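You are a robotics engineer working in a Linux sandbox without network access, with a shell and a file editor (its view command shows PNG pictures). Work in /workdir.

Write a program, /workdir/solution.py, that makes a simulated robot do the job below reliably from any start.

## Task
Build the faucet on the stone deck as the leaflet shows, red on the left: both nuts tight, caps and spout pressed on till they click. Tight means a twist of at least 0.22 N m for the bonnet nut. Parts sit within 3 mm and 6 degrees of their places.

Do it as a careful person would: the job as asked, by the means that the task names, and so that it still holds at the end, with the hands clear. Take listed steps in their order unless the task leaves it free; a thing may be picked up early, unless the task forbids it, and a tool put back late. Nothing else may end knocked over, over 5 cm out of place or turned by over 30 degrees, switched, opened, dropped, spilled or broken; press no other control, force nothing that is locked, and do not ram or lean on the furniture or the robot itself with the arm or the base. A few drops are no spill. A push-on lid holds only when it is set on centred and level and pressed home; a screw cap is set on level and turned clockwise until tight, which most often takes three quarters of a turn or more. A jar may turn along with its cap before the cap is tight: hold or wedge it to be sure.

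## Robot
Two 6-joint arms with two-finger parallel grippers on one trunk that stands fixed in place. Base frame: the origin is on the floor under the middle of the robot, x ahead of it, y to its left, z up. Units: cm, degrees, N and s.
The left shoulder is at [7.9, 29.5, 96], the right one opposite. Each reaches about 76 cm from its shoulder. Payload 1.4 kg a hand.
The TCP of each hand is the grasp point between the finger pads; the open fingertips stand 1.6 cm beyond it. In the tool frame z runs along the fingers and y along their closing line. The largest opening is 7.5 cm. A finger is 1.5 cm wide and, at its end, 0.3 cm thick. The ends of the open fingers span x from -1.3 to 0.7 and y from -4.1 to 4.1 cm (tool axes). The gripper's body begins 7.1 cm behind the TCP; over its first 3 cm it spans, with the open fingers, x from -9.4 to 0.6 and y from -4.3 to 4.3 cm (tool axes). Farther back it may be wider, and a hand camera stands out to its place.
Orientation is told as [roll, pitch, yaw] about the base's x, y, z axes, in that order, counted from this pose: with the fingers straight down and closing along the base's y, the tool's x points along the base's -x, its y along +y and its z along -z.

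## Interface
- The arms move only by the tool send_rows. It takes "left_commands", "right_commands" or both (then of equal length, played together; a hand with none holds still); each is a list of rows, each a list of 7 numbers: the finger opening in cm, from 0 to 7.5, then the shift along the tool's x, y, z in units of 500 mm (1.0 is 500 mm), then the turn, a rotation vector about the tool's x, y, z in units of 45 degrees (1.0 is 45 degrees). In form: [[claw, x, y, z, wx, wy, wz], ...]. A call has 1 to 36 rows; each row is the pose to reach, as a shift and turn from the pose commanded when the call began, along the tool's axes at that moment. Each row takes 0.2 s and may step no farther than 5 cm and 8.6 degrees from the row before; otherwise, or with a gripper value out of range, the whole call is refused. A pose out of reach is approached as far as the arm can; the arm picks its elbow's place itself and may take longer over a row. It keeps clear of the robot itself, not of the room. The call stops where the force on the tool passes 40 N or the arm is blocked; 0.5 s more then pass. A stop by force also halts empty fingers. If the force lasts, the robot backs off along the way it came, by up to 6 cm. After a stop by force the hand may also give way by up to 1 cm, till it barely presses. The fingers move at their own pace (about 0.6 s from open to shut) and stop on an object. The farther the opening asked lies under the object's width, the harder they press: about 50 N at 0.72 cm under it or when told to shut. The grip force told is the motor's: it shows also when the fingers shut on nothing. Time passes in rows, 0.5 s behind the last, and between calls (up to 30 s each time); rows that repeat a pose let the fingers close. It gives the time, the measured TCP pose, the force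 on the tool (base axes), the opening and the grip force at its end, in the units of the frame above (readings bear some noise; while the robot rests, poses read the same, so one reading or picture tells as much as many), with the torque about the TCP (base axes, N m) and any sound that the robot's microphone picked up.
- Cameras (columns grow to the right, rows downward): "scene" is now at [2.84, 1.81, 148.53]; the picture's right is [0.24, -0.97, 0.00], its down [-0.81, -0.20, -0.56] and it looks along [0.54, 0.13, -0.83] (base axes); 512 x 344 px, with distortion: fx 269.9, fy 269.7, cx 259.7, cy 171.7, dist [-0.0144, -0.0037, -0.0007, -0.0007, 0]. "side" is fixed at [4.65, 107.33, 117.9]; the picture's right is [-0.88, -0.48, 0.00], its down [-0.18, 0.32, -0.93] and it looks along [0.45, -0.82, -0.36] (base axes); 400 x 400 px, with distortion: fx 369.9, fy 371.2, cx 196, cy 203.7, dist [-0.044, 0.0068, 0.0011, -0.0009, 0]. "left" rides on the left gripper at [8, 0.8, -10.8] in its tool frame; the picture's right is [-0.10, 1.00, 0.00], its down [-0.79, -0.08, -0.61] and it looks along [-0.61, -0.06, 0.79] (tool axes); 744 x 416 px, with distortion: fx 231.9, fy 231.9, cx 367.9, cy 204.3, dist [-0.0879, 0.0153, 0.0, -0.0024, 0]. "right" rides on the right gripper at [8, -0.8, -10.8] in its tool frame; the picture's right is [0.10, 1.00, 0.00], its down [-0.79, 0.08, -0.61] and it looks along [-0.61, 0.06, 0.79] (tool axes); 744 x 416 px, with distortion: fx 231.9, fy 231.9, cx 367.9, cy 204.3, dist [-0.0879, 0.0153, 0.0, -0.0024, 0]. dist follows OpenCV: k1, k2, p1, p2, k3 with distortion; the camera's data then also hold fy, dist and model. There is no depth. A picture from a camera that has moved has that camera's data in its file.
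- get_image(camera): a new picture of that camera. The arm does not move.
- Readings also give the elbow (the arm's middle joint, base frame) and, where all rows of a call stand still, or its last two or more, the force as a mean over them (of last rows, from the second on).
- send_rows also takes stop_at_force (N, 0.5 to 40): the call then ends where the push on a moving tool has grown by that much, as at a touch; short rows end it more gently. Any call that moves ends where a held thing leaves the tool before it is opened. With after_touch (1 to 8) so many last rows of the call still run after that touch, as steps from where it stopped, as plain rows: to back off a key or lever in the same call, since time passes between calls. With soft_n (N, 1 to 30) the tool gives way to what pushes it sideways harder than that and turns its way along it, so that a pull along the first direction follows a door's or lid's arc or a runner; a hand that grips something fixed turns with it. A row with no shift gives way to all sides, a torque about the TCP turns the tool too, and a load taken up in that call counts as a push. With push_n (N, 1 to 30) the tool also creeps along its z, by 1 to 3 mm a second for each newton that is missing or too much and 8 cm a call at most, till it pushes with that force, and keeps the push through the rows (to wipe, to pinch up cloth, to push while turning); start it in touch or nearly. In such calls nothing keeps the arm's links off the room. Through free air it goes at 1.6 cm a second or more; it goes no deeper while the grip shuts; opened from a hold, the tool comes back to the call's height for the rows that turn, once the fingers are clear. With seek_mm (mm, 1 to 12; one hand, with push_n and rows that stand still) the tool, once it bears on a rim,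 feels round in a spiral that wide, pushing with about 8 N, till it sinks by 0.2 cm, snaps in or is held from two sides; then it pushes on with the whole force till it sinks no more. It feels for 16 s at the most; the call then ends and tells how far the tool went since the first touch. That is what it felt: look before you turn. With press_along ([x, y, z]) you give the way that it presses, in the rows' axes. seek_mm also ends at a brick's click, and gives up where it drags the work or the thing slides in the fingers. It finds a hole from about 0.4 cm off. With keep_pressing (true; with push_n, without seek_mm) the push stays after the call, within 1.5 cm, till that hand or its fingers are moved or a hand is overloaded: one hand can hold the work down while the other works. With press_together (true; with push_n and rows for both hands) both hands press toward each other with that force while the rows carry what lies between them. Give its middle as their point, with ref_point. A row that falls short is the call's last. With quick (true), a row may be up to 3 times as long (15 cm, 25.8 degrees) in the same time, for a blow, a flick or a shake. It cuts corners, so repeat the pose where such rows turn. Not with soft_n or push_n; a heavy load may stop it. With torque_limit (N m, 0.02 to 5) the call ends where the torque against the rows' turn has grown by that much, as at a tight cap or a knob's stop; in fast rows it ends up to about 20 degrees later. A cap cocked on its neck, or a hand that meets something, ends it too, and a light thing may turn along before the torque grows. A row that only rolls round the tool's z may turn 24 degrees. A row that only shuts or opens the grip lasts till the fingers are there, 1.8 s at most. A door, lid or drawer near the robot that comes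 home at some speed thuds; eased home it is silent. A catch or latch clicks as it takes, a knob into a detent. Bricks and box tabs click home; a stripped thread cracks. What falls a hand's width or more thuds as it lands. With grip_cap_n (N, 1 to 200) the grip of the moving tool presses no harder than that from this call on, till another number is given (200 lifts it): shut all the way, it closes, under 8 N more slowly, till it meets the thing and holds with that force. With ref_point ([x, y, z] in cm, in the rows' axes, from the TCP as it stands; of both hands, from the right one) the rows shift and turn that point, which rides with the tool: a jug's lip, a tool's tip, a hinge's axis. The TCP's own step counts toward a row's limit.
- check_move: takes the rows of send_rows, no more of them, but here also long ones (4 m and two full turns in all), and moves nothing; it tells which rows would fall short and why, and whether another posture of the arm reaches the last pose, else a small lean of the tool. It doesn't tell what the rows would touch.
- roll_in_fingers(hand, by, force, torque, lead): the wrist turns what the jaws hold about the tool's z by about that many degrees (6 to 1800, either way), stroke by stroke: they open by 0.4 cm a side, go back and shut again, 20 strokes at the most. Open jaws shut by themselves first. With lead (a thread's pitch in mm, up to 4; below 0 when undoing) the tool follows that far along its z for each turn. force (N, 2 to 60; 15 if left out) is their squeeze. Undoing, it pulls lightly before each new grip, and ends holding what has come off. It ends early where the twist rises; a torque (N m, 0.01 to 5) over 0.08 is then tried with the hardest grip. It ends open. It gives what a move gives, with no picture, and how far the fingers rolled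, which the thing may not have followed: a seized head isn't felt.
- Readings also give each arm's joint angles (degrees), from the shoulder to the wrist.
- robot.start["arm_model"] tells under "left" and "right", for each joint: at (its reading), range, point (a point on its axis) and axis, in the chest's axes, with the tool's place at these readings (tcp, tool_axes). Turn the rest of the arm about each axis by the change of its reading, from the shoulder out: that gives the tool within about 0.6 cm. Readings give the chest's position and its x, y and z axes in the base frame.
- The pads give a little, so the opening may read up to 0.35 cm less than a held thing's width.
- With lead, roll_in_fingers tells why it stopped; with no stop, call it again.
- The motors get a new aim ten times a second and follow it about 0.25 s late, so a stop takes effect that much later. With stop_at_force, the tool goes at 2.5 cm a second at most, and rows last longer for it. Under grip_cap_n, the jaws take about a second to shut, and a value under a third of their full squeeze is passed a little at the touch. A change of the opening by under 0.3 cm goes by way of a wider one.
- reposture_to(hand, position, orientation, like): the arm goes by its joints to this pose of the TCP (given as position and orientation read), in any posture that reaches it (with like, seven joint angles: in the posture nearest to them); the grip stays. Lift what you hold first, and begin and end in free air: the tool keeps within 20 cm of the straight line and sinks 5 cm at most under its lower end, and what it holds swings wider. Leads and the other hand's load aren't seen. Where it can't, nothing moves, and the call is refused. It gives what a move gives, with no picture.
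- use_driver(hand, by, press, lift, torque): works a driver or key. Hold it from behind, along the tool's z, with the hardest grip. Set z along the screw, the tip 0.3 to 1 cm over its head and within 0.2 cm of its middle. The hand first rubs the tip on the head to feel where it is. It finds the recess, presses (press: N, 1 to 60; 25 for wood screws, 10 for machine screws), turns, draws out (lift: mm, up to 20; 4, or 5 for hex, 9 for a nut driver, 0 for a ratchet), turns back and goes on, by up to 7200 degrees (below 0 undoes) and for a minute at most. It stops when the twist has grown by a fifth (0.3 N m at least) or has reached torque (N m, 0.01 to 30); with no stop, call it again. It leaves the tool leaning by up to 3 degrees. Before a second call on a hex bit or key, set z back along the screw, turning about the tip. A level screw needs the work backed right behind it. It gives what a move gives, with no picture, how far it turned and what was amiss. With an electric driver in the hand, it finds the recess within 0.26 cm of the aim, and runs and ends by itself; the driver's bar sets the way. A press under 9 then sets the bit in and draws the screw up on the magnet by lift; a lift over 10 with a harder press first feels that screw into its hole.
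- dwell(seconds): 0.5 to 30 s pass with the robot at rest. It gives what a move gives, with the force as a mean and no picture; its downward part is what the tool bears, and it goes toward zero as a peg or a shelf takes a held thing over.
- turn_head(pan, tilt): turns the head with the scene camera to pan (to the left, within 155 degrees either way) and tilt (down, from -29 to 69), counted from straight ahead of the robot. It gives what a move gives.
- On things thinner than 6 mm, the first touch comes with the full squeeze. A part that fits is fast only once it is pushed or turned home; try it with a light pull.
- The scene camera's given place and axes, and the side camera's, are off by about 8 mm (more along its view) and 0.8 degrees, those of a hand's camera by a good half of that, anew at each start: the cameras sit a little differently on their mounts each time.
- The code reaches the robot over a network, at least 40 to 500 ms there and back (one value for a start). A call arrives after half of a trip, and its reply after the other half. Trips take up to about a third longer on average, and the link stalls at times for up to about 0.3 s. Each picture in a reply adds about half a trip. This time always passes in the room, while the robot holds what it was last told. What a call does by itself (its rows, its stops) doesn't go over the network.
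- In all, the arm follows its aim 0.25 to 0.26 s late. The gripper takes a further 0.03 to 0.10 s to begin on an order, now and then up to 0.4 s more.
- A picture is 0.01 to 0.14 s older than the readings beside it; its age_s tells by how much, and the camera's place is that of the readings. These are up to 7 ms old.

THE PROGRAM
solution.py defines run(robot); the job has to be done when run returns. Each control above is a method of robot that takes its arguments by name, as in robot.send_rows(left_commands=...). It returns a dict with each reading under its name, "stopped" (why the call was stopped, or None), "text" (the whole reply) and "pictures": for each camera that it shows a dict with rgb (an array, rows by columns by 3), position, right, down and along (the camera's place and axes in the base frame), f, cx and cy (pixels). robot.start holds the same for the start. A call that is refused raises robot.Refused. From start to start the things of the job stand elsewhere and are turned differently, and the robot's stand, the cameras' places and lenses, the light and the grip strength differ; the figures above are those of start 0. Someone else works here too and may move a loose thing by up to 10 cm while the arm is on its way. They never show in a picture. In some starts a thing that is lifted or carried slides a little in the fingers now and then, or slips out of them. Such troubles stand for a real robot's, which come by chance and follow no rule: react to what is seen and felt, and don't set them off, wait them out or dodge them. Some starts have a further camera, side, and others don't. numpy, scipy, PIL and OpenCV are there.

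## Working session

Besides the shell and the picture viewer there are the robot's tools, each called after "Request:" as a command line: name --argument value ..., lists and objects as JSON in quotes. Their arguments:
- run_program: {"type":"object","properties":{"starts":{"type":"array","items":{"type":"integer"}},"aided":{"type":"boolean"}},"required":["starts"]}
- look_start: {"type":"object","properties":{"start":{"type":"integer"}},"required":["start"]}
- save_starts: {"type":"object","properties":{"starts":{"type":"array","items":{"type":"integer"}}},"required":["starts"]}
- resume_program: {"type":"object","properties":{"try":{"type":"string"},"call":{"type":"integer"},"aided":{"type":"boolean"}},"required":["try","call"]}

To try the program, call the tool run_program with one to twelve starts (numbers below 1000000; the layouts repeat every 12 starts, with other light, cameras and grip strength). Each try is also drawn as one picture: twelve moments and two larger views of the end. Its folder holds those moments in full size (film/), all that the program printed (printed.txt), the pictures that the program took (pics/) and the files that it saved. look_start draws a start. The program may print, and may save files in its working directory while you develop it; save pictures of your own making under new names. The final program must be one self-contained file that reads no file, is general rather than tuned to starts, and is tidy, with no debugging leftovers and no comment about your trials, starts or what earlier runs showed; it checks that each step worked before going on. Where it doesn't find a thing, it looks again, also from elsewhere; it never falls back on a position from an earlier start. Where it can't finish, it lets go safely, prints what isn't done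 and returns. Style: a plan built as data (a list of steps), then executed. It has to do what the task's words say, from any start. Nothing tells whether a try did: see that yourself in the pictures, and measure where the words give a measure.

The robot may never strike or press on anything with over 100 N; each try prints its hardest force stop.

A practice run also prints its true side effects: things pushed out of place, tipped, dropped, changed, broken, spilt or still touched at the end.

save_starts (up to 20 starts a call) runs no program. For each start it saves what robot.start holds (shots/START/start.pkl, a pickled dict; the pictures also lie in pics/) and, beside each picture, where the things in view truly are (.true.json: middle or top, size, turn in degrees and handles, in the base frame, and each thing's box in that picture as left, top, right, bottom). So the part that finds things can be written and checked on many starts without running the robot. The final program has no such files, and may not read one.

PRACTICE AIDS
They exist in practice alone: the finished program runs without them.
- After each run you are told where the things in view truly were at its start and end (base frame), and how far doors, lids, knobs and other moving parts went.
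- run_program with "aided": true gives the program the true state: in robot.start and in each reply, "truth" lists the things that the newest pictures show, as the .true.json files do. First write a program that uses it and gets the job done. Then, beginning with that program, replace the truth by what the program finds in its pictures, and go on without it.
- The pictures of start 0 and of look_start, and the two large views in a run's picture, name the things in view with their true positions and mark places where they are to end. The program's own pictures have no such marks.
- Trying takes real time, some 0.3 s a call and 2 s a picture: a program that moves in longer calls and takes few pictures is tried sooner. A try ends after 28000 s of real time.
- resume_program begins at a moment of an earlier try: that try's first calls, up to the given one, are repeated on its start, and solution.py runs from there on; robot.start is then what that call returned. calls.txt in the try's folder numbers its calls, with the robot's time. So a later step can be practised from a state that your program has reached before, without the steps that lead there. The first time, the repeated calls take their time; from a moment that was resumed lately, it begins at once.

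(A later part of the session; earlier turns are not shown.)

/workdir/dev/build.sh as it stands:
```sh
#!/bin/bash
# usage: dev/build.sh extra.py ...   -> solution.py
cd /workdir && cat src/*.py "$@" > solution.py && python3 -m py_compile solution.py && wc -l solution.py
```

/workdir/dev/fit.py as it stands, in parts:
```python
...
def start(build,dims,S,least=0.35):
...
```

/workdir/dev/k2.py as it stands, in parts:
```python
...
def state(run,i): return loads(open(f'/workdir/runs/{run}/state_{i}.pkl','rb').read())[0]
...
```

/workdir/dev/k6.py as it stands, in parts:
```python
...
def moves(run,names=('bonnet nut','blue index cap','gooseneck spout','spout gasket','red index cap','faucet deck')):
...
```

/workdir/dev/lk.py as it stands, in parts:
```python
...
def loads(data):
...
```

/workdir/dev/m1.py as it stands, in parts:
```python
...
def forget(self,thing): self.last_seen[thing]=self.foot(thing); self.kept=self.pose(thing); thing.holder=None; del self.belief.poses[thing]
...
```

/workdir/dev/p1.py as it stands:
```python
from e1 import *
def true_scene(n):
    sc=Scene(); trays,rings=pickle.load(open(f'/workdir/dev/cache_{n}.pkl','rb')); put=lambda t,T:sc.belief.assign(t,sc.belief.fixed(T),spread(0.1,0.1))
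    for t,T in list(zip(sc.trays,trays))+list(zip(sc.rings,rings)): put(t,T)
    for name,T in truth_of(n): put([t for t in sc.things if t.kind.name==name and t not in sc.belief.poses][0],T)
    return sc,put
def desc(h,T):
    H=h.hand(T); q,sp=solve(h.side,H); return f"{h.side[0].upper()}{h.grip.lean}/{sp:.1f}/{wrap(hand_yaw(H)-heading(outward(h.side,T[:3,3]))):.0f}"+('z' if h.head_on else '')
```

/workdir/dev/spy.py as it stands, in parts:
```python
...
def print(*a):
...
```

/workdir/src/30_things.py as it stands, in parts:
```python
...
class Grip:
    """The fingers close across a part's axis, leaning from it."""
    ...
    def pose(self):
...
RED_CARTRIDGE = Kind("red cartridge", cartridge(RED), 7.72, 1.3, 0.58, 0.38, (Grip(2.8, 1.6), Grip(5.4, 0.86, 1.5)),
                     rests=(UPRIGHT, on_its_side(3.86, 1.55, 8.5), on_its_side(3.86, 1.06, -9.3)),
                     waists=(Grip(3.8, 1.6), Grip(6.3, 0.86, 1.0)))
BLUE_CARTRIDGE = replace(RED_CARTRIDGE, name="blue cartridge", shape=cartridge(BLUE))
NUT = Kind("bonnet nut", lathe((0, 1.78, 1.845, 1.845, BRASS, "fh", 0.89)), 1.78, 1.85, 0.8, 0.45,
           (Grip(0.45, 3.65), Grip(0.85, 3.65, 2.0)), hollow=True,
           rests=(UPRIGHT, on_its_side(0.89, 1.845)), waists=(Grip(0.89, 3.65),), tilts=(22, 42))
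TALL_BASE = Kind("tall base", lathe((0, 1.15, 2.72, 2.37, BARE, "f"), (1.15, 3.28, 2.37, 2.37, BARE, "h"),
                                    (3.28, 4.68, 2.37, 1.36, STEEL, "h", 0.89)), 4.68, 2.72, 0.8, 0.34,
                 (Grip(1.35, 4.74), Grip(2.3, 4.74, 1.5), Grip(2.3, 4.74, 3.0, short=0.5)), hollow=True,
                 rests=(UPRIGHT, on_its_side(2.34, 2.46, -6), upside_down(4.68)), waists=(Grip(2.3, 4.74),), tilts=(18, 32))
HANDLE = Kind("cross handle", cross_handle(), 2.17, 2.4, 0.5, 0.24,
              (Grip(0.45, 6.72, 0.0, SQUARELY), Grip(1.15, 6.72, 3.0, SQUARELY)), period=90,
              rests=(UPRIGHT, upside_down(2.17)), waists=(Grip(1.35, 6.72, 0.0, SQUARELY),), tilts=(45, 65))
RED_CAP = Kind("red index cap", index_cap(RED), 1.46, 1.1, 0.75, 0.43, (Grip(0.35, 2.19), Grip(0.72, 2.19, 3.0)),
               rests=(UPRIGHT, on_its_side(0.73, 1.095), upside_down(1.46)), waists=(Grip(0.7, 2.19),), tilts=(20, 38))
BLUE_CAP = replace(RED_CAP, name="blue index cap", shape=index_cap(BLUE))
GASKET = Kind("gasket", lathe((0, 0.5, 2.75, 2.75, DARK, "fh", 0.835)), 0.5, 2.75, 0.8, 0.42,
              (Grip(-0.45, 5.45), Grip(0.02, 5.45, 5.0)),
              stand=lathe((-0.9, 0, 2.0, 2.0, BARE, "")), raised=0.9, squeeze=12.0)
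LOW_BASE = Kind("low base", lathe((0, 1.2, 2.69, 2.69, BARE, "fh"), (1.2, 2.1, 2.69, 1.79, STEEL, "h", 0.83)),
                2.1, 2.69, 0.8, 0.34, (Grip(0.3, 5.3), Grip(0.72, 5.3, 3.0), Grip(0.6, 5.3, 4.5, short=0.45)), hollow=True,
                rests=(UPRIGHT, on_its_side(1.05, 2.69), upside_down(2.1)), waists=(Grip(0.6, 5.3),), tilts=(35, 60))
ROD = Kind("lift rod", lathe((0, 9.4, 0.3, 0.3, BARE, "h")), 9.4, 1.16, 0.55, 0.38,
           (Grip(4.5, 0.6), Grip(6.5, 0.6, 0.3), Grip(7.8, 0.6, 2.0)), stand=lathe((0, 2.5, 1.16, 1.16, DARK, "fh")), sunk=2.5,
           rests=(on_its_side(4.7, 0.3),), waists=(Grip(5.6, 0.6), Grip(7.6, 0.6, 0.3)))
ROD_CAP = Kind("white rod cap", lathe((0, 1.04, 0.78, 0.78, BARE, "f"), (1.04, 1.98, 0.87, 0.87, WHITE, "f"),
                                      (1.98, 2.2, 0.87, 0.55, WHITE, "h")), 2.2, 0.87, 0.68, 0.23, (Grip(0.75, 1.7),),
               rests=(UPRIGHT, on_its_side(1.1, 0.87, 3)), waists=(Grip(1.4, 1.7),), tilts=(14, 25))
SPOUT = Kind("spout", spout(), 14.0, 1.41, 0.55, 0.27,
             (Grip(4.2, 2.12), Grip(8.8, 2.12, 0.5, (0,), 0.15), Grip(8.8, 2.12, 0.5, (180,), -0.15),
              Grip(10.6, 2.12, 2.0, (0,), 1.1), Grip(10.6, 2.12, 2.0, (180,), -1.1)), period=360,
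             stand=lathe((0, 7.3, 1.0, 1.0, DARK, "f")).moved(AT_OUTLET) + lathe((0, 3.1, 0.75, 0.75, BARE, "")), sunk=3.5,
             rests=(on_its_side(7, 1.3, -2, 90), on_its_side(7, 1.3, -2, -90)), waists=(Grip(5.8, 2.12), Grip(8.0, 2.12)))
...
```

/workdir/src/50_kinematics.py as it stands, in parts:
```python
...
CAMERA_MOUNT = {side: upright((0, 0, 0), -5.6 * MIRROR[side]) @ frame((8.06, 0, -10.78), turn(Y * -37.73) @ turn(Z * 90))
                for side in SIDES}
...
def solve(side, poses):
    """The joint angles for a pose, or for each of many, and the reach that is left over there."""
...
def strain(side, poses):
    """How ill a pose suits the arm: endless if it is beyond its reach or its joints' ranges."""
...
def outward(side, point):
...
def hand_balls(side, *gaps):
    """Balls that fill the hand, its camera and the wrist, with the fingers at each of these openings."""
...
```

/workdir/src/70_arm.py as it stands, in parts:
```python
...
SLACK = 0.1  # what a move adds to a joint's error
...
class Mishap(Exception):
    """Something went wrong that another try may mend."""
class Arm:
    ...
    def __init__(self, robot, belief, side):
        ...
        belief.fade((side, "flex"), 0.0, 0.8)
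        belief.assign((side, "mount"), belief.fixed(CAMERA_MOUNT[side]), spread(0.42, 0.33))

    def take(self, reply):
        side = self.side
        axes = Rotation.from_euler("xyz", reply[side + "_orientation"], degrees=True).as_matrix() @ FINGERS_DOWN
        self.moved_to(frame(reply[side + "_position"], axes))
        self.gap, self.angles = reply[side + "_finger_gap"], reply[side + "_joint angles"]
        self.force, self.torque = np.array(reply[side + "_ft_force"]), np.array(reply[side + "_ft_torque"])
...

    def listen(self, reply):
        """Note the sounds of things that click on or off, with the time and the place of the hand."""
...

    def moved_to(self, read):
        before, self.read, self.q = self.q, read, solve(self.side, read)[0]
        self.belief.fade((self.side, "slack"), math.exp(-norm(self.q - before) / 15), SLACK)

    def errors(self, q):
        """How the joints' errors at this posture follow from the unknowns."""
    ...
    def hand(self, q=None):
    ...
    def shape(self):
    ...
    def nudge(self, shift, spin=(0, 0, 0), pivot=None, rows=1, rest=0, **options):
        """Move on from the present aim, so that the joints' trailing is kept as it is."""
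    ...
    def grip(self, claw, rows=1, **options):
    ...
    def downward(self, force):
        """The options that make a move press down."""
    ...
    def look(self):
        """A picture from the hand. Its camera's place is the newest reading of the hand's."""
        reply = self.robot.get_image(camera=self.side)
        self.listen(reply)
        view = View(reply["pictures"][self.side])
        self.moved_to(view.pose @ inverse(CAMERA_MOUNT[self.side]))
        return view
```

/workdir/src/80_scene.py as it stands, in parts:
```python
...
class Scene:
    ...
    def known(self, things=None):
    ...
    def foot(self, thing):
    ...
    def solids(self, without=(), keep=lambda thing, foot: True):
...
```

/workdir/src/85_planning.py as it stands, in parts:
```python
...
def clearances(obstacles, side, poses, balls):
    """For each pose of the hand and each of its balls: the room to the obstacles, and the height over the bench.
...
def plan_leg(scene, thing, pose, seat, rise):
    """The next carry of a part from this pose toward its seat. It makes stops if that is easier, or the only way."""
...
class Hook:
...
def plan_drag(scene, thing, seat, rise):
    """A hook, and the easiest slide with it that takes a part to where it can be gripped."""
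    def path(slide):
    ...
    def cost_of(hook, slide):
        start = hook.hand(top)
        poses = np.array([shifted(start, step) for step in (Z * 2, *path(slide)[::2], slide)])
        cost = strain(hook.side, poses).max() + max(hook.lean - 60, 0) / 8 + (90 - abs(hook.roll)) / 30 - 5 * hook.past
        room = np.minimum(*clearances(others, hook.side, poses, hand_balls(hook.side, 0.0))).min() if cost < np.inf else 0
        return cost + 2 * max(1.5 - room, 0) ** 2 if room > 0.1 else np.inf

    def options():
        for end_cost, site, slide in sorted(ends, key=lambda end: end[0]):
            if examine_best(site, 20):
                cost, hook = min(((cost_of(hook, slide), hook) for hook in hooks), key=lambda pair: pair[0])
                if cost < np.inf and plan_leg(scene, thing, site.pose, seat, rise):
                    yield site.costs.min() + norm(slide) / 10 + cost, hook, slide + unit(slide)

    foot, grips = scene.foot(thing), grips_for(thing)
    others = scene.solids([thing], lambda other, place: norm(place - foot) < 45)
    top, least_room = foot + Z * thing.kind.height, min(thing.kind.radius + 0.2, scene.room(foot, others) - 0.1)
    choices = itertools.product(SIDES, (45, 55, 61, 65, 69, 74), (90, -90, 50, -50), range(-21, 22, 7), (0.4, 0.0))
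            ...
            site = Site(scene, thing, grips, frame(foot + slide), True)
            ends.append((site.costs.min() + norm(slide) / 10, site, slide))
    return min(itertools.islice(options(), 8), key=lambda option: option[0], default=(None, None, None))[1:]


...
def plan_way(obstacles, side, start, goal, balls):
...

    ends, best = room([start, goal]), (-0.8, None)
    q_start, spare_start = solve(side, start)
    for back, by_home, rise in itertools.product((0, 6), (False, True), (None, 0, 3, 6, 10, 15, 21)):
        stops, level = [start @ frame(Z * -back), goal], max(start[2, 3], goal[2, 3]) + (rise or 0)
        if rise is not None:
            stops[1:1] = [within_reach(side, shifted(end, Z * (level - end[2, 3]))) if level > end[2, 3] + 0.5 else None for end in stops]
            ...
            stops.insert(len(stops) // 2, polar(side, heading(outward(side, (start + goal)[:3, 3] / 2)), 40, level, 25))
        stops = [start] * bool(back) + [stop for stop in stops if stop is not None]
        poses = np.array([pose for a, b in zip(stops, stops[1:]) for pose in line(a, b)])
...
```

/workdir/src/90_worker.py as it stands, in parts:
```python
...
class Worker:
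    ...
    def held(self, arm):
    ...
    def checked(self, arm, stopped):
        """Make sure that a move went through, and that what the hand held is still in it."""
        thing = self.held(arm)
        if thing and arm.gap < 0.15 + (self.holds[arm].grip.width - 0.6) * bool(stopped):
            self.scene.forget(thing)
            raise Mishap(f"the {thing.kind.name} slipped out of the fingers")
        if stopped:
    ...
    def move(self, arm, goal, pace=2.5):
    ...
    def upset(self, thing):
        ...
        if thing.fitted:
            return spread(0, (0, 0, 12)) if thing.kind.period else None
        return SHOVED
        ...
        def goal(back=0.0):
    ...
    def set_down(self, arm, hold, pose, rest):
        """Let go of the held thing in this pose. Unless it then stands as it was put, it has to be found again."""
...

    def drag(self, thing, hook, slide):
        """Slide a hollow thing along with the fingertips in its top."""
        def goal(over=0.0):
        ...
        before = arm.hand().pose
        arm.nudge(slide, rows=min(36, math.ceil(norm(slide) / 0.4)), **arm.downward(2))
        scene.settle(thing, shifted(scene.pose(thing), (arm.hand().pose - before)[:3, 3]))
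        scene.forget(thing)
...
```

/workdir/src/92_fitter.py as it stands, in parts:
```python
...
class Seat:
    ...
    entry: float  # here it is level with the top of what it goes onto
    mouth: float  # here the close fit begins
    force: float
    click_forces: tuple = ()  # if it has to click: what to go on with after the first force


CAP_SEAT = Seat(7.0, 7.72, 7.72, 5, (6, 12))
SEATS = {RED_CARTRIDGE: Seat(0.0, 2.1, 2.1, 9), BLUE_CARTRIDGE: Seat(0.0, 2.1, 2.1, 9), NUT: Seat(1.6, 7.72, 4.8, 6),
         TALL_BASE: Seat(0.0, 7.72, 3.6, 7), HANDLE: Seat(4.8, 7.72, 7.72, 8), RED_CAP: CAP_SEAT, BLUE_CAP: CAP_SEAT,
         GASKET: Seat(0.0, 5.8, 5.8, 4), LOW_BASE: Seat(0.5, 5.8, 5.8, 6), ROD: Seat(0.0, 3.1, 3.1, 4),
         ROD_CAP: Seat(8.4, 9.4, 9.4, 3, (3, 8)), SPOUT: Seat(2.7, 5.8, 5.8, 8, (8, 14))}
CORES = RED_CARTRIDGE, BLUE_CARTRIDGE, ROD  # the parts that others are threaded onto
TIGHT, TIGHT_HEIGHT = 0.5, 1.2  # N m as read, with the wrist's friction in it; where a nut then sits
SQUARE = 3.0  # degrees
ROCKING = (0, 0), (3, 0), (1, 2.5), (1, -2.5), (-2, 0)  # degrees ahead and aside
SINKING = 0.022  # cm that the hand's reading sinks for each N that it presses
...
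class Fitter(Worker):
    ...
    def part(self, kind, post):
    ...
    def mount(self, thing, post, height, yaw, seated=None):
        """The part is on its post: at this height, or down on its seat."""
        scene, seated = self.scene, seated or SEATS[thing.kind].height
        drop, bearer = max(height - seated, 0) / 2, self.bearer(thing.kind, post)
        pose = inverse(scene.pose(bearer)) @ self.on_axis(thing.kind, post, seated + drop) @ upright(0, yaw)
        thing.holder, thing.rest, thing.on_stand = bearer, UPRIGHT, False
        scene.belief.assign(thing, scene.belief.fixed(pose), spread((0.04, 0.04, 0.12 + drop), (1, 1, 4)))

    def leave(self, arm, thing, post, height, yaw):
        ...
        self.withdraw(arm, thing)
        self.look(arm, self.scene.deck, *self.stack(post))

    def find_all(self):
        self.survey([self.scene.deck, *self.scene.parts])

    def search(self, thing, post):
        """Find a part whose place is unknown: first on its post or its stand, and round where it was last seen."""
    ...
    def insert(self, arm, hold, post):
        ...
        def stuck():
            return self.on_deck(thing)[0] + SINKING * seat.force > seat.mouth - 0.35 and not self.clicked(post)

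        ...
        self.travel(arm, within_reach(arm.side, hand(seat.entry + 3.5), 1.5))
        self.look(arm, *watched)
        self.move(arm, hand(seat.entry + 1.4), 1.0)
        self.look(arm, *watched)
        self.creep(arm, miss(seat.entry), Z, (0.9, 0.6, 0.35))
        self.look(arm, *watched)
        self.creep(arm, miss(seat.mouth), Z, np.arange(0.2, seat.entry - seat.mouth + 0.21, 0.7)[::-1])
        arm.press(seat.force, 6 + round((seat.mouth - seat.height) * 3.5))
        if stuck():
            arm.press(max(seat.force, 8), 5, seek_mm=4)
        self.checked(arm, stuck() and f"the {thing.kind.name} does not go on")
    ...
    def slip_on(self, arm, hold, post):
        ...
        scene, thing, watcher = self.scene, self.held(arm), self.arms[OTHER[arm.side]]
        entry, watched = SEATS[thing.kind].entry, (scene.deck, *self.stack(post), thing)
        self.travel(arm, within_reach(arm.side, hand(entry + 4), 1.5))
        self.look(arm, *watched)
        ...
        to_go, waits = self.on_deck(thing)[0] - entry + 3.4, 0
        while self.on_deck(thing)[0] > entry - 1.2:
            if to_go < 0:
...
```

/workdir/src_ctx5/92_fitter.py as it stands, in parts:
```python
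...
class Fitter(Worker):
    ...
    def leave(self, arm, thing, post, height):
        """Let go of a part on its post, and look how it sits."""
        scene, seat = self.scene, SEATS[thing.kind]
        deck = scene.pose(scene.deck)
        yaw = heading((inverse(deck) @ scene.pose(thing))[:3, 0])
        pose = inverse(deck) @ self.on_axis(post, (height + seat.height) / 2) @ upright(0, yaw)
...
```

```bash
cd /workdir/dev && cat > r1.py <<'EOF'
from lk import *
import glob
for run in ('024_start38','024_start41','024_start36'):
    mv=pickle.load(open(f'/workdir/runs/{run}/moves.pkl','rb'))
    D={'left':[],'right':[]}
    for f in sorted(glob.glob(f'/workdir/runs/{run}/looks/*.pkl')):
        call=int(f[-8:-4]); d=loads(open(f,'rb').read())
        prev=[m for m in mv if m['call']==call-1 and m['side']==d['side']]
        if not prev: continue
        p=d['pic']; pose=frame(p['position'],np.c_[p['right'],p['down'],p['along']])
        R=prev[0]['read'][:3,:3]
        D[d['side']].append((R,pose[:3,3]-(prev[0]['read']@CAMERA_MOUNT[d['side']])[:3,3]))
    for s,v in D.items():
        y=np.concatenate([d for R,d in v])
        for name,A in (('tool',np.vstack([R for R,d in v])),('base',np.vstack([np.eye(3) for R,d in v])),('both',np.vstack([np.c_[R,np.eye(3)] for R,d in v]))):
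            x=np.linalg.lstsq(A,y,rcond=None)[0]; print(run,s,len(v),name,x,'res',(y-A@x).reshape(-1,3).std(0).round(3))
EOF
python3 r1.py
```

```text
024_start38 left 179 tool [-0.18 -0.1   0.23] res [0.04 0.03 0.02]
024_start38 left 179 base [ 0.23 -0.11 -0.09] res [0.06 0.13 0.08]
024_start38 left 179 both [-0.22 -0.02  0.26 -0.05 -0.08  0.01] res [0.02 0.02 0.02]
024_start38 right 45 tool [-0.05 -0.04  0.01] res [0.03 0.02 0.02]
024_start38 right 45 base [ 0.06 -0.04  0.02] res [0.02 0.02 0.03]
024_start38 right 45 both [-0.04  0.01  0.01  0.03 -0.05  0.01] res [0.02 0.02 0.02]
024_start41 left 145 tool [ 0.    0.1  -0.01] res [0.06 0.04 0.02]
024_start41 left 145 base [-0.03  0.12  0.01] res [0.03 0.03 0.02]
024_start41 left 145 both [-0.04 -0.01  0.01 -0.06  0.12 -0.01] res [0.02 0.02 0.02]
024_start41 right 8 tool [ 0.    0.03 -0.06] res [0.03 0.02 0.05]
024_start41 right 8 base [-0.08  0.01  0.03] res [0.03 0.02 0.03]
024_start41 right 8 both [-0.05 -0.    0.   -0.1   0.    0.  ] res [0.03 0.01 0.02]
024_start36 left 117 tool [-0.01  0.09 -0.02] res [0.04 0.04 0.02]
024_start36 left 117 base [-0.02  0.1   0.01] res [0.02 0.02 0.02]
024_start36 left 117 both [-0.05 -0.01 -0.01 -0.04  0.11 -0.02] res [0.02 0.02 0.02]
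024_start36 right 7 tool [ 0.    0.02 -0.02] res [0.02 0.03 0.02]
024_start36 right 7 base [-0.03  0.02  0.02] res [0.02 0.02 0.02]
024_start36 right 7 both [-0.03 -0.03  0.01 -0.07  0.03  0.02] res [0.01 0.01 0.02]
```

```bash
cd /workdir/dev && python3 q11.py 2>&1 | cut -c1-250; cat n9.py | head -30
```

```text
[75.76 -4.02 73.9 ]
0 0 room 5.0 pre inf cost inf None
0 -2 room 4.9 pre inf cost inf None
0 -4 room 4.8 pre inf cost inf None
0 -6 room 4.7 pre inf cost inf None
0 -8 room 4.6 pre 8.7 cost 13.3 ('R60/1.2/1', 2.3, 0.5)
-0.5 0 room 4.5 pre inf cost inf None
-0.5 -2 room 4.4 pre inf cost inf None
-0.5 -4 room 4.3 pre inf cost inf None
-0.5 -6 room 4.2 pre 8.9 cost 13.5 ('R60/1.2/-1', 2.3, 0.5)
-0.5 -8 room 4.1 pre 7.3 cost 11.9 ('R60/1.2/0', 2.3, 0.0)
-1 0 room 4.0 pre inf cost inf None
-1 -2 room 3.9 pre inf cost inf None
-1 -4 room 3.8 pre 9.5 cost 14.1 ('R60/1.1/-3', 2.3, 0.5)
-1 -6 room 3.7 pre 7.5 cost 12.1 ('R60/1.7/-1', 2.3, 0.5)
-1 -8 room 3.6 pre 5.9 cost 10.2 ('R56/1.1/0', 2.3, 0.5)
-1.5 0 room 3.5 pre inf cost inf None
-1.5 -2 room 3.4 pre 10.6 cost 15.2 ('R60/0.9/3', 2.3, 0.5)
-1.5 -4 room 3.3 pre 7.8 cost 12.4 ('R60/1.5/-3', 2.3, 0.5)
-1.5 -6 room 3.2 pre 6.0 cost 9.6 ('R56/1.0/-1', 2.3, 0.5)
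-1.5 -8 room 3.2 pre 5.1 cost 8.5 ('R56/1.1/0', 2.3, 0.0)
(-1.5, -0.5, 0) [((2.2), (4.6), 61, -90, 21, 0.0), ((2.1), (4.2), 65, -90, 21, 0.4), ((2.0), (5.5), 61, -90, 21, 0.4), ((1.7), (3.7), 65, -90, 21, 0.0), ((1.7), (3.6), 69, -90, 21, 0.4), ((1.6), (6.7), 65, 50, 0, 0.0)]
(-1.5, -2.5, 0) [((1.1), (4.6), 61, -90, 21, 0.0), ((1.1), (5.5), 61, -90, 21, 0.4), ((0.9), (6.7), 65, -50, 0, 0.0), ((0.8), (4.9), 61, -90, 14, 0.4), ((0.8), (3.8), 69, -50, 0, 0.0), ((0.7), (8.3), 61, 90, -28, 0.4)]
(-1.5, -4.5, 0) [((1.2), (8.3), 61, 90, -28, 0.4), ((0.9), (6.2), 61, 90, -28, 0.0), ((0.7), (5.5), 65, 90, -28, 0.4), ((0.6), (6.4), 69, -50, -7, 0.0), ((0.6), (5.5), 61, 90, -21, 0.4), ((0.5), (5.1), 74, -50, -7, 0.4)]
from p1 import *
def topview(n,S=7):
    sc,put=true_scene(n); im=np.full((int(75*S),int(150*S),3),255,np.uint8)
    P=lambda p:(int((88-p[1])*S),int((92-p[0])*S))
    for side in SIDES:
        for r in (60,70): cv2.circle(im,P(SHOULDER[side]),r*S,(200,200,200),1)
    for t in sc.known():
        T=sc.pose(t)
        if t.kind.large:
            h=SLAB_HALF if t is sc.deck else TRAY_HALF
            cv2.polylines(im,[np.array([P(apply(T,(*(h*s),0))) for s in ((1,1),(1,-1),(-1,-1),(-1,1))])],True,(255,0,0),1)
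        else:
            cv2.circle(im,P(T[:3,3]),int((3.36 if t.kind is HANDLE else t.kind.radius)*S),(0,0,0),1); cv2.putText(im,''.join(w[0] for w in t.kind.name.split()),P(T[:3,3]),0,0.4,(0,0,200),1)
    cv2.putText(im,str(n),(5,20),0,0.7,(0,0,0),2)
    return im
cv2.imwrite('/tmp/a.png',np.vstack([topview(int(a)) for a in sys.argv[1:]]))
```

```bash
cd /workdir/dev && python3 n9.py 1 11; ls /workdir/runs/024_start37/ /workdir/runs/024_start37/film | head -40
```

```text
/workdir/runs/024_start37/:
calls.txt
film
film.png
looks
moves.pkl
pics
printed.txt
solution.py
state_0.pkl
state_1.pkl
state_10.pkl
state_11.pkl
state_12.pkl
state_13.pkl
state_2.pkl
state_3.pkl
state_4.pkl
state_5.pkl
state_6.pkl
state_7.pkl
state_8.pkl
state_9.pkl
state_end.pkl
trace.txt

/workdir/runs/024_start37/film:
00_0s.png
01_25s.png
02_75s.png
03_105s.png
04_133s.png
05_166s.png
06_217s.png
07_278s.png
08_347s.png
09_461s.png
10_578s.png
11_709s.png
```

View /tmp/a.png

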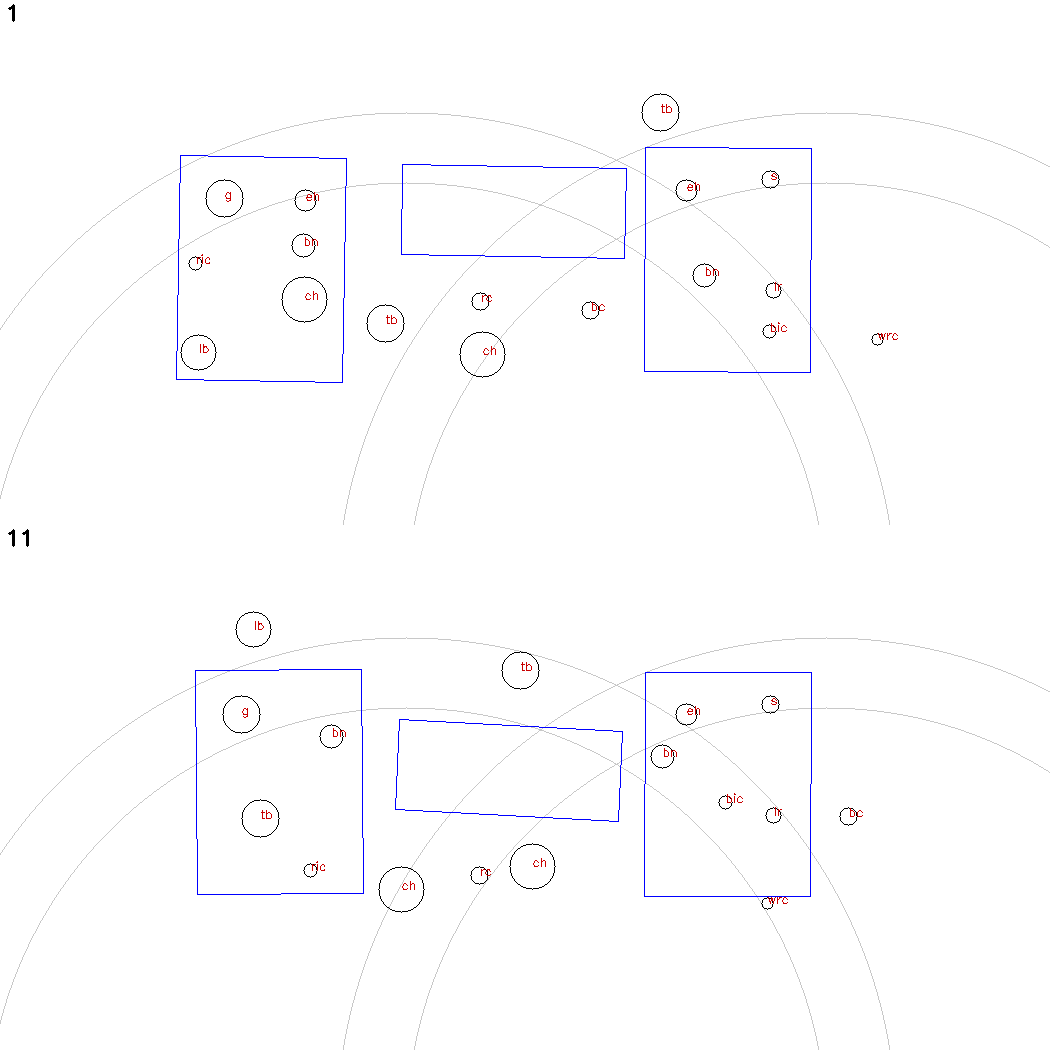

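```bash
cd /workdir && cp -r src /tmp/src_024 && python3 - <<'EOF'
import re
def sub(path, old, new, count=1):
    s = open(path).read(); assert s.count(old) >= 1, (path, old); assert count != 1 or s.count(old) == 1, (path, old, s.count(old))
    open(path, 'w').write(s.replace(old, new))

A='src/70_arm.py'
sub(A, '''        belief.assign((side, "mount"), belief.fixed(CAMERA_MOUNT[side]), spread(0.42, 0.33))
''', '''        mount = inverse(self.read) @ View(robot.start["pictures"][side]).pose
        belief.assign((side, "mount"), belief.fixed(mount), spread(0.42, 0.33))
''')
sub(A, '''        side = self.side
        axes =''', '''        side, before = self.side, self.q
        axes =''')
sub(A, '''        self.moved_to(frame(reply[side + "_position"], axes))
''', '''        self.read = frame(reply[side + "_position"], axes)
        self.q = solve(side, self.read)[0]
        self.belief.fade((side, "slack"), math.exp(-norm(self.q - before) / 15), SLACK)
''')
sub(A, '''    def moved_to(self, read):
        before, self.read, self.q = self.q, read, solve(self.side, read)[0]
        self.belief.fade((self.side, "slack"), math.exp(-norm(self.q - before) / 15), SLACK)

''', '')
sub(A, '''        """A picture from the hand. Its camera's place is the newest reading of the hand's."""
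        reply = self.robot.get_image(camera=self.side)
        self.listen(reply)
        view = View(reply["pictures"][self.side])
        self.moved_to(view.pose @ inverse(CAMERA_MOUNT[self.side]))
        return view
''', '''        reply = self.robot.get_image(camera=self.side)
        self.listen(reply)
        return View(reply["pictures"][self.side])
''')

sub('src/30_things.py', 'Grip(4.2, 2.12)', 'Grip(4.6, 2.12)')

W='src/90_worker.py'
sub(W, 'spread(0, (0, 0, 12)) if thing.kind.period', 'spread(0, (2, 2, 12)) if thing.kind.period')
sub(W, '''        arm.nudge(slide, rows=min(36, math.ceil(norm(slide) / 0.4)), **arm.downward(2))
''', '''        arm.nudge(slide - Z * 0.3, rows=min(36, math.ceil(norm(slide) / 0.3)))
''')
sub(W, '''    def drag(self, thing''', '''    def put_back(self, arm):
        thing = self.held(arm)
        self.set_down(arm, self.holds[arm], self.origins[thing], thing.rest)

    def drag(self, thing''')
sub(W, '''            thing = self.held(arm)
            if thing:
                self.set_down(arm, self.holds[arm], self.origins[thing], thing.rest)
        self.park''', '''            if self.held(arm):
                self.put_back(arm)
        self.park''')

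F='src/92_fitter.py'
sub(F, '''    mouth: float  # here the close fit begins
    force: float
    click_forces: tuple = ()  # if it has to click: what to go on with after the first force


CAP_SEAT = Seat(7.0, 7.72, 7.72, 5, (6, 12))
SEATS = {RED_CARTRIDGE: Seat(0.0, 2.1, 2.1, 9), BLUE_CARTRIDGE: Seat(0.0, 2.1, 2.1, 9), NUT: Seat(1.6, 7.72, 4.8, 6),
         TALL_BASE: Seat(0.0, 7.72, 3.6, 7), HANDLE: Seat(4.8, 7.72, 7.72, 8), RED_CAP: CAP_SEAT, BLUE_CAP: CAP_SEAT,
         GASKET: Seat(0.0, 5.8, 5.8, 4), LOW_BASE: Seat(0.5, 5.8, 5.8, 6), ROD: Seat(0.0, 3.1, 3.1, 4),
         ROD_CAP: Seat(8.4, 9.4, 9.4, 3, (3, 8)), SPOUT: Seat(2.7, 5.8, 5.8, 8, (8, 14))}
''', '''    mouth: float  # here the close fit begins
    safe: float  # from here down it may be let go
    force: float
    click_forces: tuple = ()  # if it has to click: what to go on with after the first force
    wobble: float = 1.0  # how many degrees it may lean there


CARTRIDGE_SEAT, CAP_SEAT = Seat(0.0, 2.1, 2.1, 1.0, 9, wobble=0.35), Seat(7.0, 7.72, 7.72, 7.37, 5, (6, 12))
SEATS = {RED_CARTRIDGE: CARTRIDGE_SEAT, BLUE_CARTRIDGE: CARTRIDGE_SEAT, NUT: Seat(1.6, 7.72, 4.8, 4.45, 6),
         TALL_BASE: Seat(0.0, 7.72, 3.6, 3.25, 7), HANDLE: Seat(4.8, 7.72, 7.72, 6.2, 8),
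         RED_CAP: CAP_SEAT, BLUE_CAP: CAP_SEAT, GASKET: Seat(0.0, 5.8, 5.8, 1.5, 4), LOW_BASE: Seat(0.5, 5.8, 5.8, 3.5, 6),
         ROD: Seat(0.0, 3.1, 3.1, 1.9, 4, wobble=0.35), ROD_CAP: Seat(8.4, 9.4, 9.4, 8.9, 3, (3, 8)),
         SPOUT: Seat(2.7, 5.8, 5.8, 4.6, 8, (8, 14), wobble=3.0)}
''')
sub(F, '''        scene, seated = self.scene, seated or SEATS[thing.kind].height
        drop, bearer''', '''        scene, seat = self.scene, SEATS[thing.kind]
        seated = seated or seat.height
        drop, bearer''')
sub(F, '(0.04, 0.04, 0.12 + drop), (1, 1, 4))', '(0.04, 0.04, 0.12 + drop), (seat.wobble, seat.wobble, 4))')
sub(F, '''        self.look(arm, self.scene.deck, *self.stack(post))

''', '''        self.look(arm, self.scene.deck, *self.stack(post))
        if self.on_deck(thing)[0] < SEATS[thing.kind].height - 0.7:
            self.scene.forget(thing)
            raise Mishap(f"the {thing.kind.name} is not to be seen on its post")

''')
sub(F, 'seat.mouth - 0.35 and not self.clicked(post)', 'seat.safe and not self.clicked(post)')
sub(F, '''        self.look(arm, *watched)
        self.move(arm, hand(seat.entry + 1.4), 1.0)
        self.look(arm, *watched)
''', '''        self.look(arm, *watched)
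        doubtful = thing in self.unseen and thing.kind is not ROD
        self.move(arm, hand(seat.entry + 1.4), 1.0)
        self.look(arm, *watched)
        if doubtful and thing in self.unseen:
            self.put_back(arm)
            scene.forget(thing)
            raise Mishap(f"the {thing.kind.name} has shifted in the fingers")
''')
sub(F, '''        entry, watched = SEATS[thing.kind].entry, (scene.deck, *self.stack(post), thing)
''', '''        entry, watched = SEATS[thing.kind].entry, (scene.deck, *self.stack(post), thing)
''')
sub(F, 'while self.on_deck(thing)[0] > entry - 1.2:', 'while self.on_deck(thing)[0] > SEATS[thing.kind].safe:')

P='src/85_planning.py'
sub(P, '''        start = hook.hand(top)
        poses = np.array([shifted(start, step) for step in (Z * 2, *path(slide)[::2], slide)])
        cost = strain(hook.side, poses).max() + max(hook.lean - 60, 0) / 8 + (90 - abs(hook.roll)) / 30 - 5 * hook.past
        room = np.minimum(*clearances(others, hook.side, poses, hand_balls(hook.side, 0.0))).min() if cost < np.inf else 0
        return cost + 2 * max(1.5 - room, 0) ** 2 if room > 0.1 else np.inf
''', '''        start = hook.hand(top)
        poses = np.array([shifted(start, step) for step in (Z * 2, *path(slide)[::2], slide)])
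        cost = strain(hook.side, poses).max() + max(hook.lean - 60, 0) / 8 + (90 - abs(hook.roll)) / 30 - 5 * hook.past
        raised = [shifted(start, end + Z * up) for end in (0 * Z, slide) for up in (2, 4, 7)]
        room = np.minimum(*clearances(others, hook.side, [*poses, *raised], hand_balls(hook.side, 0.0))).min() if cost < np.inf else 0
        return cost + 3 * max(2.0 - room, 0) ** 2 if room > 0.3 else np.inf
''')
sub(P, '''                cost, hook = min(((cost_of(hook, slide), hook) for hook in hooks), key=lambda pair: pair[0])
                if cost < np.inf and plan_leg(scene, thing, site.pose, seat, rise):
                    yield site.costs.min() + norm(slide) / 10 + cost, hook, slide + unit(slide)
''', '''                stroke = slide + 0.7 * unit(slide)
                cost, hook = min(((cost_of(hook, stroke), hook) for hook in hooks), key=lambda pair: pair[0])
                if cost < np.inf and plan_leg(scene, thing, site.pose, seat, rise):
                    yield site.costs.min() + norm(slide) / 2 + cost, hook, stroke
''')
sub(P, 'ends.append((site.costs.min() + norm(slide) / 10, site, slide))', 'ends.append((site.costs.min() + norm(slide) / 2, site, slide))')
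sub(P, 'min(thing.kind.radius + 0.2, scene.room(foot, others) - 0.1)', 'min(thing.kind.radius, scene.room(foot, others) - 0.1)')
sub(P, '''    ends, best = room([start, goal]), (-0.8, None)
    q_start, spare_start = solve(side, start)
    for back, by_home, rise in itertools.product((0, 6), (False, True), (None, 0, 3, 6, 10, 15, 21)):
        stops, level = [start @ frame(Z * -back), goal], max(start[2, 3], goal[2, 3]) + (rise or 0)
''', '''    ends, best = room([start, goal]), (-2.0, None)
    q_start, spare_start = solve(side, start)
    across = cross(Z, outward(side, start[:3, 3]))
    dodges = 0 * Z, -6 * start[:3, 2], 5 * across, -5 * across
    for dodge, by_home, rise in itertools.product(dodges, (False, True), (None, 0, 3, 6, 10, 15, 21)):
        stops, level = [shifted(start, dodge), goal], max(start[2, 3], goal[2, 3]) + (rise or 0)
''')
sub(P, 'stops = [start] * bool(back) +', 'stops = [start] * bool(dodge.any()) +')
EOF
cat dev/lib.py | head -20; cd dev; cat > k5.py <<'EOF'
from k2 import *
for run,i,kind,post in [('024_start37',13,TALL_BASE,'cold'),('021_start1',13,TALL_BASE,'cold'),('021_start11',13,TALL_BASE,'cold'),('021_start11',27,LOW_BASE,'shank')]:
    w=state(run,i); sc=w.scene; th=w.part(kind,post); t0=time.process_time(); seat=SEATS[kind]; goal=w.on_axis(kind,post,seat.height),seat.entry+1-seat.height
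    leg=plan_leg(sc,th,sc.pose(th),*goal)
    print(run,kind.name,sc.foot(th),leg and (leg.cost,leg.take.grip,desc(leg.take,sc.pose(th))), None if leg else plan_drag(sc,th,*goal),f'{time.process_time()-t0:.0f}s',flush=True)
EOF
python3 k5.py
```

```text
import glob, pickle, json, time, sys, os
os.environ['OPENBLAS_NUM_THREADS']='1'
def _load(upto):
    for f in sorted(glob.glob('/workdir/src/*.py')):
        if int(os.path.basename(f)[:2])<=upto: exec(compile(open(f).read(),f,'exec'),globals())
_load(99)
np.set_printoptions(precision=2,suppress=True,linewidth=200)
def overlay(view,ptsets,zoom=4,pad=10,box=None,flip=True,label=None):
    allp=np.vstack(ptsets) if len(ptsets) else None
    if box is None: box=np.r_[allp.min(0)-pad,allp.max(0)+pad]
    x0,y0,x1,y1=[int(v) for v in box]; w,h=view.size
    x0,y0,x1,y1=max(x0,0),max(y0,0),min(x1,w),min(y1,h)
    im=cv2.resize(np.clip(view.exposed()[y0:y1,x0:x1,::-1],0,255).astype(np.uint8),None,fx=zoom,fy=zoom,interpolation=cv2.INTER_CUBIC)
    for P,col in zip(ptsets,[(0,255,0),(255,0,255),(255,255,0),(0,0,255)]*9):
        for u,v in P: cv2.circle(im,(int(round((u-x0+.5)*zoom-.5)),int(round((v-y0+.5)*zoom-.5))),1 if zoom>=3 else 0,col,-1)
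    if flip: im=im[::-1,::-1].copy()
    if label: cv2.putText(im,label,(3,14),0,0.45,(0,0,0),3); cv2.putText(im,label,(3,14),0,0.45,(0,255,255),1)
    return im
def pts(view,shape,T,others=None,gap=3.0): return view.project(Sketch(view,shape.moved(T),others or Shape(),gap).points)
def tile(ims,W=1400):
024_start37 tall base [75.76 -4.02 73.9 ] None (Hook(side='right', lean=65, roll=90, aside=-7, past=0.4), array([-2.49, -2.49,  0.  ])) 29sTraceback (most recent call last):
  File "/workdir/dev/k5.py", line 5, in <module>
    print(run,kind.name,sc.foot(th),leg and (leg.cost,leg.take.grip,desc(leg.take,sc.pose(th))), None if leg else plan_drag(sc,th,*goal),f'{time.process_time()-t0:.0f}s',flush=True)
                                                                                                                  ~~~~~~~~~^^^^^^^^^^^^^
  File "/workdir/src/85_planning.py", line 266, in plan_drag
    others = scene.solids([thing], lambda other, place: norm(place - foot) < 45)
  File "/workdir/src/80_scene.py", line 117, in solids
    return joined([Shape()] + [thing.kind.stand.moved(pose) for thing, pose in self.empty_stands.items()]
                                                                               ^^^^^^^^^^^^^^^^^^^^^^^
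AttributeError: 'Shape' object has no attribute 'items'
```

```bash
cd /workdir/dev; cat > k5.py <<'EOF'
from k2 import *
for run,i,kind,post in [('024_start37',13,TALL_BASE,'cold'),('021_start1',13,TALL_BASE,'cold'),('021_start11',13,TALL_BASE,'cold'),('021_start11',27,LOW_BASE,'shank')][int(sys.argv[1]):]:
    w=state(run,i); sc=w.scene
    if not isinstance(sc.empty_stands,dict): sc.empty_stands={}
    th=w.part(kind,post); t0=time.process_time(); seat=SEATS[kind]; goal=w.on_axis(kind,post,seat.height),seat.entry+1-seat.height
    leg=plan_leg(sc,th,sc.pose(th),*goal)
    d=None if leg else plan_drag(sc,th,*goal)
    print(run,kind.name,sc.foot(th),leg and (leg.cost,leg.take.grip,desc(leg.take,sc.pose(th))),d,f'{time.process_time()-t0:.0f}s',flush=True)
    if d and d[0]:
        hk,sl=d; top=sc.foot(th)+Z*kind.height; poses=np.array([shifted(hk.hand(top),st) for st in (Z*7,Z*4,Z*2,0*Z,sl/2,sl,sl+Z*2,sl+Z*4,sl+Z*7)])
        room,h=clearances(sc.solids([th]),hk.side,poses,hand_balls(hk.side,0.0)); print('  room',room.min(1),'h',h.min(1),'spare',solve(hk.side,poses)[1])
        leg=plan_leg(sc,th,shifted(sc.pose(th),sl-unit(sl)),*goal); print('  then',leg and (round(leg.cost,1),leg.take.grip.tip,leg.take.grip.short,desc(leg.take,shifted(sc.pose(th),sl-unit(sl)))))
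EOF
python3 k5.py 0
```

```text
024_start37 tall base [75.76 -4.02 73.9 ] None (Hook(side='right', lean=65, roll=90, aside=-7, past=0.4), array([-2.49, -2.49,  0.  ])) 29s
  room [2.78 2.4  1.39 1.03 1.02 0.84 0.81 0.77 0.73] h [11.44  8.44  6.44  4.44  4.44  4.44  6.44  8.44 11.44] spare [2.38 2.31 2.17 1.94 3.5  5.04 5.28 5.43 5.5 ]
  then (np.float64(16.7), 2.3, 0.5, 'R60/0.9/-3')
021_start1 tall base [75.71 -3.89 73.89] None (Hook(side='right', lean=65, roll=90, aside=-7, past=0.4), array([-2.49, -2.49,  0.  ])) 30s
  room [2.79 2.42 1.41 1.06 1.06 0.76 0.73 0.71 0.66] h [11.42  8.42  6.42  4.42  4.42  4.42  6.42  8.42 11.42] spare [2.38 2.31 2.17 1.94 3.5  5.04 5.28 5.43 5.51]
  then (np.float64(16.8), 2.3, 0.5, 'R60/1.0/-2')
021_start11 tall base [70.03 15.22 73.89] None (Hook(side='left', lean=45, roll=-90, aside=-21, past=0.4), array([-3.7,  0. ,  0. ])) 67s
  room [6.35 4.29 2.96 1.52 0.65 0.44 1.82 2.8  4.95] h [11.47  8.47  6.47  4.47  4.47  4.47  6.47  8.47 11.47] spare [1.43 1.82 1.99 2.07 3.92 5.77 5.68 5.5  5.08]
  then (np.float64(12.6), 2.3, 0.5, 'L36/1.5/-8')
021_start11 low base [74.91 53.35 73.69] None (Hook(side='left', lean=61, roll=-90, aside=14, past=0.4), array([-3.25, -8.66,  0.  ])) 5s
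  room [6.95 5.13 3.39 1.41 1.62 1.25 2.2  3.89 5.97] h [8.65 5.65 3.65 1.65 1.65 1.65 3.65 5.65 8.65] spare [3.45 3.31 3.11 2.84 5.62 8.13 8.44 8.65 8.8 ]
  then (np.float64(7.4), 0.3, 0.0, 'L49/1.4/-0')
```

```bash
cd /workdir/dev; cat > r2.py <<'EOF'
from k2 import *
w=state('024_start37',13); sc=w.scene; th=w.part(TALL_BASE,'cold'); foot=sc.foot(th); others=sc.solids([th]); top=foot+Z*4.68
for t in sc.known(): 
    if norm(sc.foot(t)-foot)<32: print(t.kind.name,sc.foot(t),round(heading(sc.pose(t)[:3,0])),end='; ')
print()
balls=hand_balls('right',0.0)
for slide in ((-2.8,-1,0),(-2.5,-2.5,0),(-2.5,-4,0)):
    res=[]; slide=np.array(slide)
    for hk in itertools.starmap(Hook,itertools.product(['right'],(55,58,61,65,69,74),(90,-90,70,-70,50,-50,30,-30,0),range(-28,29,7),(0.4,))):
        poses=np.array([shifted(hk.hand(top),st) for st in (Z*2,0*Z,slide/2,slide)]); st=strain('right',poses).max()
        if st<np.inf:
            allp=np.array([*poses]+[shifted(poses[i],Z*up) for i in (1,3) for up in (2,4,7)])
            r=np.minimum(*clearances(others,'right',allp,balls)); k=np.unravel_index(r.argmin(),r.shape)
            p=apply(allp[k[0]],balls[k[1],:3]); near=min([t for t in sc.known() if t is not th],key=lambda t:t.shape.moved(sc.pose(t)).distance(p[None])[0])
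            res.append((r.min(),st,hk,near.kind.name,k[0],balls[k[1],:3].round(0)))
    res.sort(key=lambda r:-r[0]); print(slide)
    for r,s,h,n,k,b in res[:7]: print(f'  room {r:.1f} strain {s:.1f} lean {h.lean} roll {h.roll} aside {h.aside} {n} pose {k} ball {b}')
EOF
python3 r2.py
```

```text
deck [60.81 16.31 73.92] 1; tray [ 55.2  -14.59  74.06] 2; empty holder [65.   -8.16 74.33] 7; blue cartridge [60.09  6.08 80.58] 1; bonnet nut [60.11  6.09 81.78] 1; tall base [75.76 -4.02 73.9 ] 1; lift rod [ 51.01 -21.22  74.53] 6; spout [ 66.83 -20.16  74.36] 2; 
[-2.8 -1.   0. ]
  room 2.0 strain 8.5 lean 58 roll -90 aside 21 spout pose 3 ball [  9.   0. -13.]
  room 1.4 strain 5.5 lean 61 roll -90 aside 21 spout pose 3 ball [  9.   0. -13.]
  room 1.1 strain 5.4 lean 61 roll 90 aside -7 bonnet nut pose 1 ball [ 10.  -2. -12.]
  room 1.0 strain 3.9 lean 65 roll 90 aside -7 deck pose 3 ball [  9.  -2. -10.]
  room 0.8 strain 5.0 lean 69 roll -50 aside 0 spout pose 9 ball [ 10.  -2. -12.]
  room 0.8 strain 4.2 lean 65 roll -90 aside 21 spout pose 3 ball [  9.   0. -13.]
  room 0.8 strain 5.7 lean 69 roll -30 aside 0 empty holder pose 1 ball [ 10.  -0. -12.]
[-2.5 -2.5  0. ]
  room 1.3 strain 8.5 lean 58 roll -90 aside 21 spout pose 3 ball [  6.   0. -12.]
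  room 0.8 strain 5.5 lean 61 roll -90 aside 21 spout pose 3 ball [  6.   0. -12.]
  room 0.8 strain 5.7 lean 69 roll -30 aside 0 empty holder pose 1 ball [ 10.  -0. -12.]
  room 0.8 strain 4.9 lean 69 roll -30 aside 7 spout pose 1 ball [ 10.  -0. -12.]
  room 0.7 strain 3.9 lean 65 roll 90 aside -7 spout pose 9 ball [-8. -3. -9.]
  room 0.7 strain 5.4 lean 61 roll 90 aside -7 spout pose 8 ball [-8. -3. -9.]
  room 0.6 strain 7.3 lean 58 roll 90 aside -14 bonnet nut pose 1 ball [ 10.  -2. -12.]
[-2.5 -4.   0. ]
  room 0.8 strain 8.5 lean 58 roll 90 aside -21 bonnet nut pose 2 ball [ 10.  -2. -12.]
  room 0.7 strain 4.9 lean 69 roll -30 aside 7 spout pose 3 ball [  9.  -2. -10.]
  room 0.7 strain 8.3 lean 61 roll 90 aside -28 bonnet nut pose 2 ball [  9.  -2. -13.]
  room 0.4 strain 5.5 lean 61 roll 90 aside -21 bonnet nut pose 2 ball [ 10.  -2. -12.]
  room 0.4 strain 5.7 lean 69 roll -30 aside 0 spout pose 9 ball [  9.  -2. -13.]
  room 0.4 strain 7.3 lean 58 roll 90 aside -14 spout pose 7 ball [-8. -1. -9.]
  room 0.4 strain 8.5 lean 58 roll -90 aside 21 spout pose 3 ball [  5.   0. -12.]
```

```bash
cd /workdir; cat > dev/y3.py <<'EOF'
RESUME = ("024_start37", 13)
ONLY = lambda start, index, step: index in (13, 14)
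EOF
dev/build.sh dev/spy.py dev/y3.py; sed -n 296,300p runs/024_start37/calls.txt | cut -c1-150
```

```text
2496 solution.py
296 650.1 s send_rows
297 652.0 s send_rows
298 652.2 s get_image
299 677.0 s send_rows
300 681.0 s send_rows
```

Request:
resume_program --try "024_start37" --call 298 --aided true

```text
start 37: the program ran to its end; ended at 790 s after 57 calls; force stops 0; side effects: none; picture: runs/025_start37/film.png
truly, at the start (base frame, cm): faucet deck middle [61.8, 14.6, 80.2], turned -91.0 degrees; red cartridge middle [49.0, 19.3, 77.9], turned -17.0 degrees; tall handle base middle [45.8, 32.9, 76.3], turned -19.0 degrees; cross handle middle [49.2, 44.5, 75.5], turned -125.0 degrees; blue cartridge middle [47.7, 3.7, 77.9], turned -67.0 degrees; tall handle base middle [76.0, -6.3, 76.3], turned 151.0 degrees; cross handle middle [41.4, 19.1, 75.1], turned -104.0 degrees; spout gasket middle [63.6, 56.0, 75.5], turned -91.0 degrees; low spout base middle [41.6, 59.6, 75.4], turned 157.0 degrees; lift rod middle [50.5, -22.5, 79.1], turned -90.0 degrees; bonnet nut middle [56.9, 44.6, 75.3], turned -91.0 degrees; red index cap middle [54.3, 60.1, 75.1], turned 142.0 degrees; bonnet nut middle [52.6, -12.7, 75.3], turned -31.0 degrees; blue index cap middle [44.6, -21.9, 75.1], turned 35.0 degrees; gooseneck spout middle [62.3, -22.0, 81.4], turned -90.0 degrees; white rod cap middle [43.5, -37.3, 75.1], turned -94.0 degrees
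truly, at the end (base frame, cm): faucet deck middle [61.8, 14.6, 80.2], turned -91.0 degrees; red cartridge middle [61.1, 24.8, 84.5], turned -13.0 degrees; tall handle base middle [61.0, 24.8, 82.9], turned -30.0 degrees; cross handle middle [49.2, 44.5, 75.5], turned -125.0 degrees; blue cartridge middle [60.6, 4.4, 84.5], turned -58.0 degrees; tall handle base middle [60.7, 4.5, 82.9], turned 158.0 degrees; cross handle middle [41.4, 19.1, 75.1], turned -104.0 degrees; spout gasket middle [63.6, 56.0, 75.5], turned -91.0 degrees; low spout base middle [41.6, 59.6, 75.4], turned 157.0 degrees; lift rod middle [50.5, -22.5, 79.1], turned -90.0 degrees; bonnet nut middle [61.0, 24.7, 82.7], turned -132.0 degrees; red index cap middle [54.3, 60.1, 75.1], turned 142.0 degrees; bonnet nut middle [60.7, 4.4, 82.7], turned -17.0 degrees; blue index cap middle [44.6, -21.9, 75.1], turned 35.0 degrees; gooseneck spout middle [62.3, -22.0, 81.4], turned -90.0 degrees; white rod cap middle [43.5, -37.3, 75.1], turned -94.0 degrees
END [] calls 355 t 789.5 cpu 47
```

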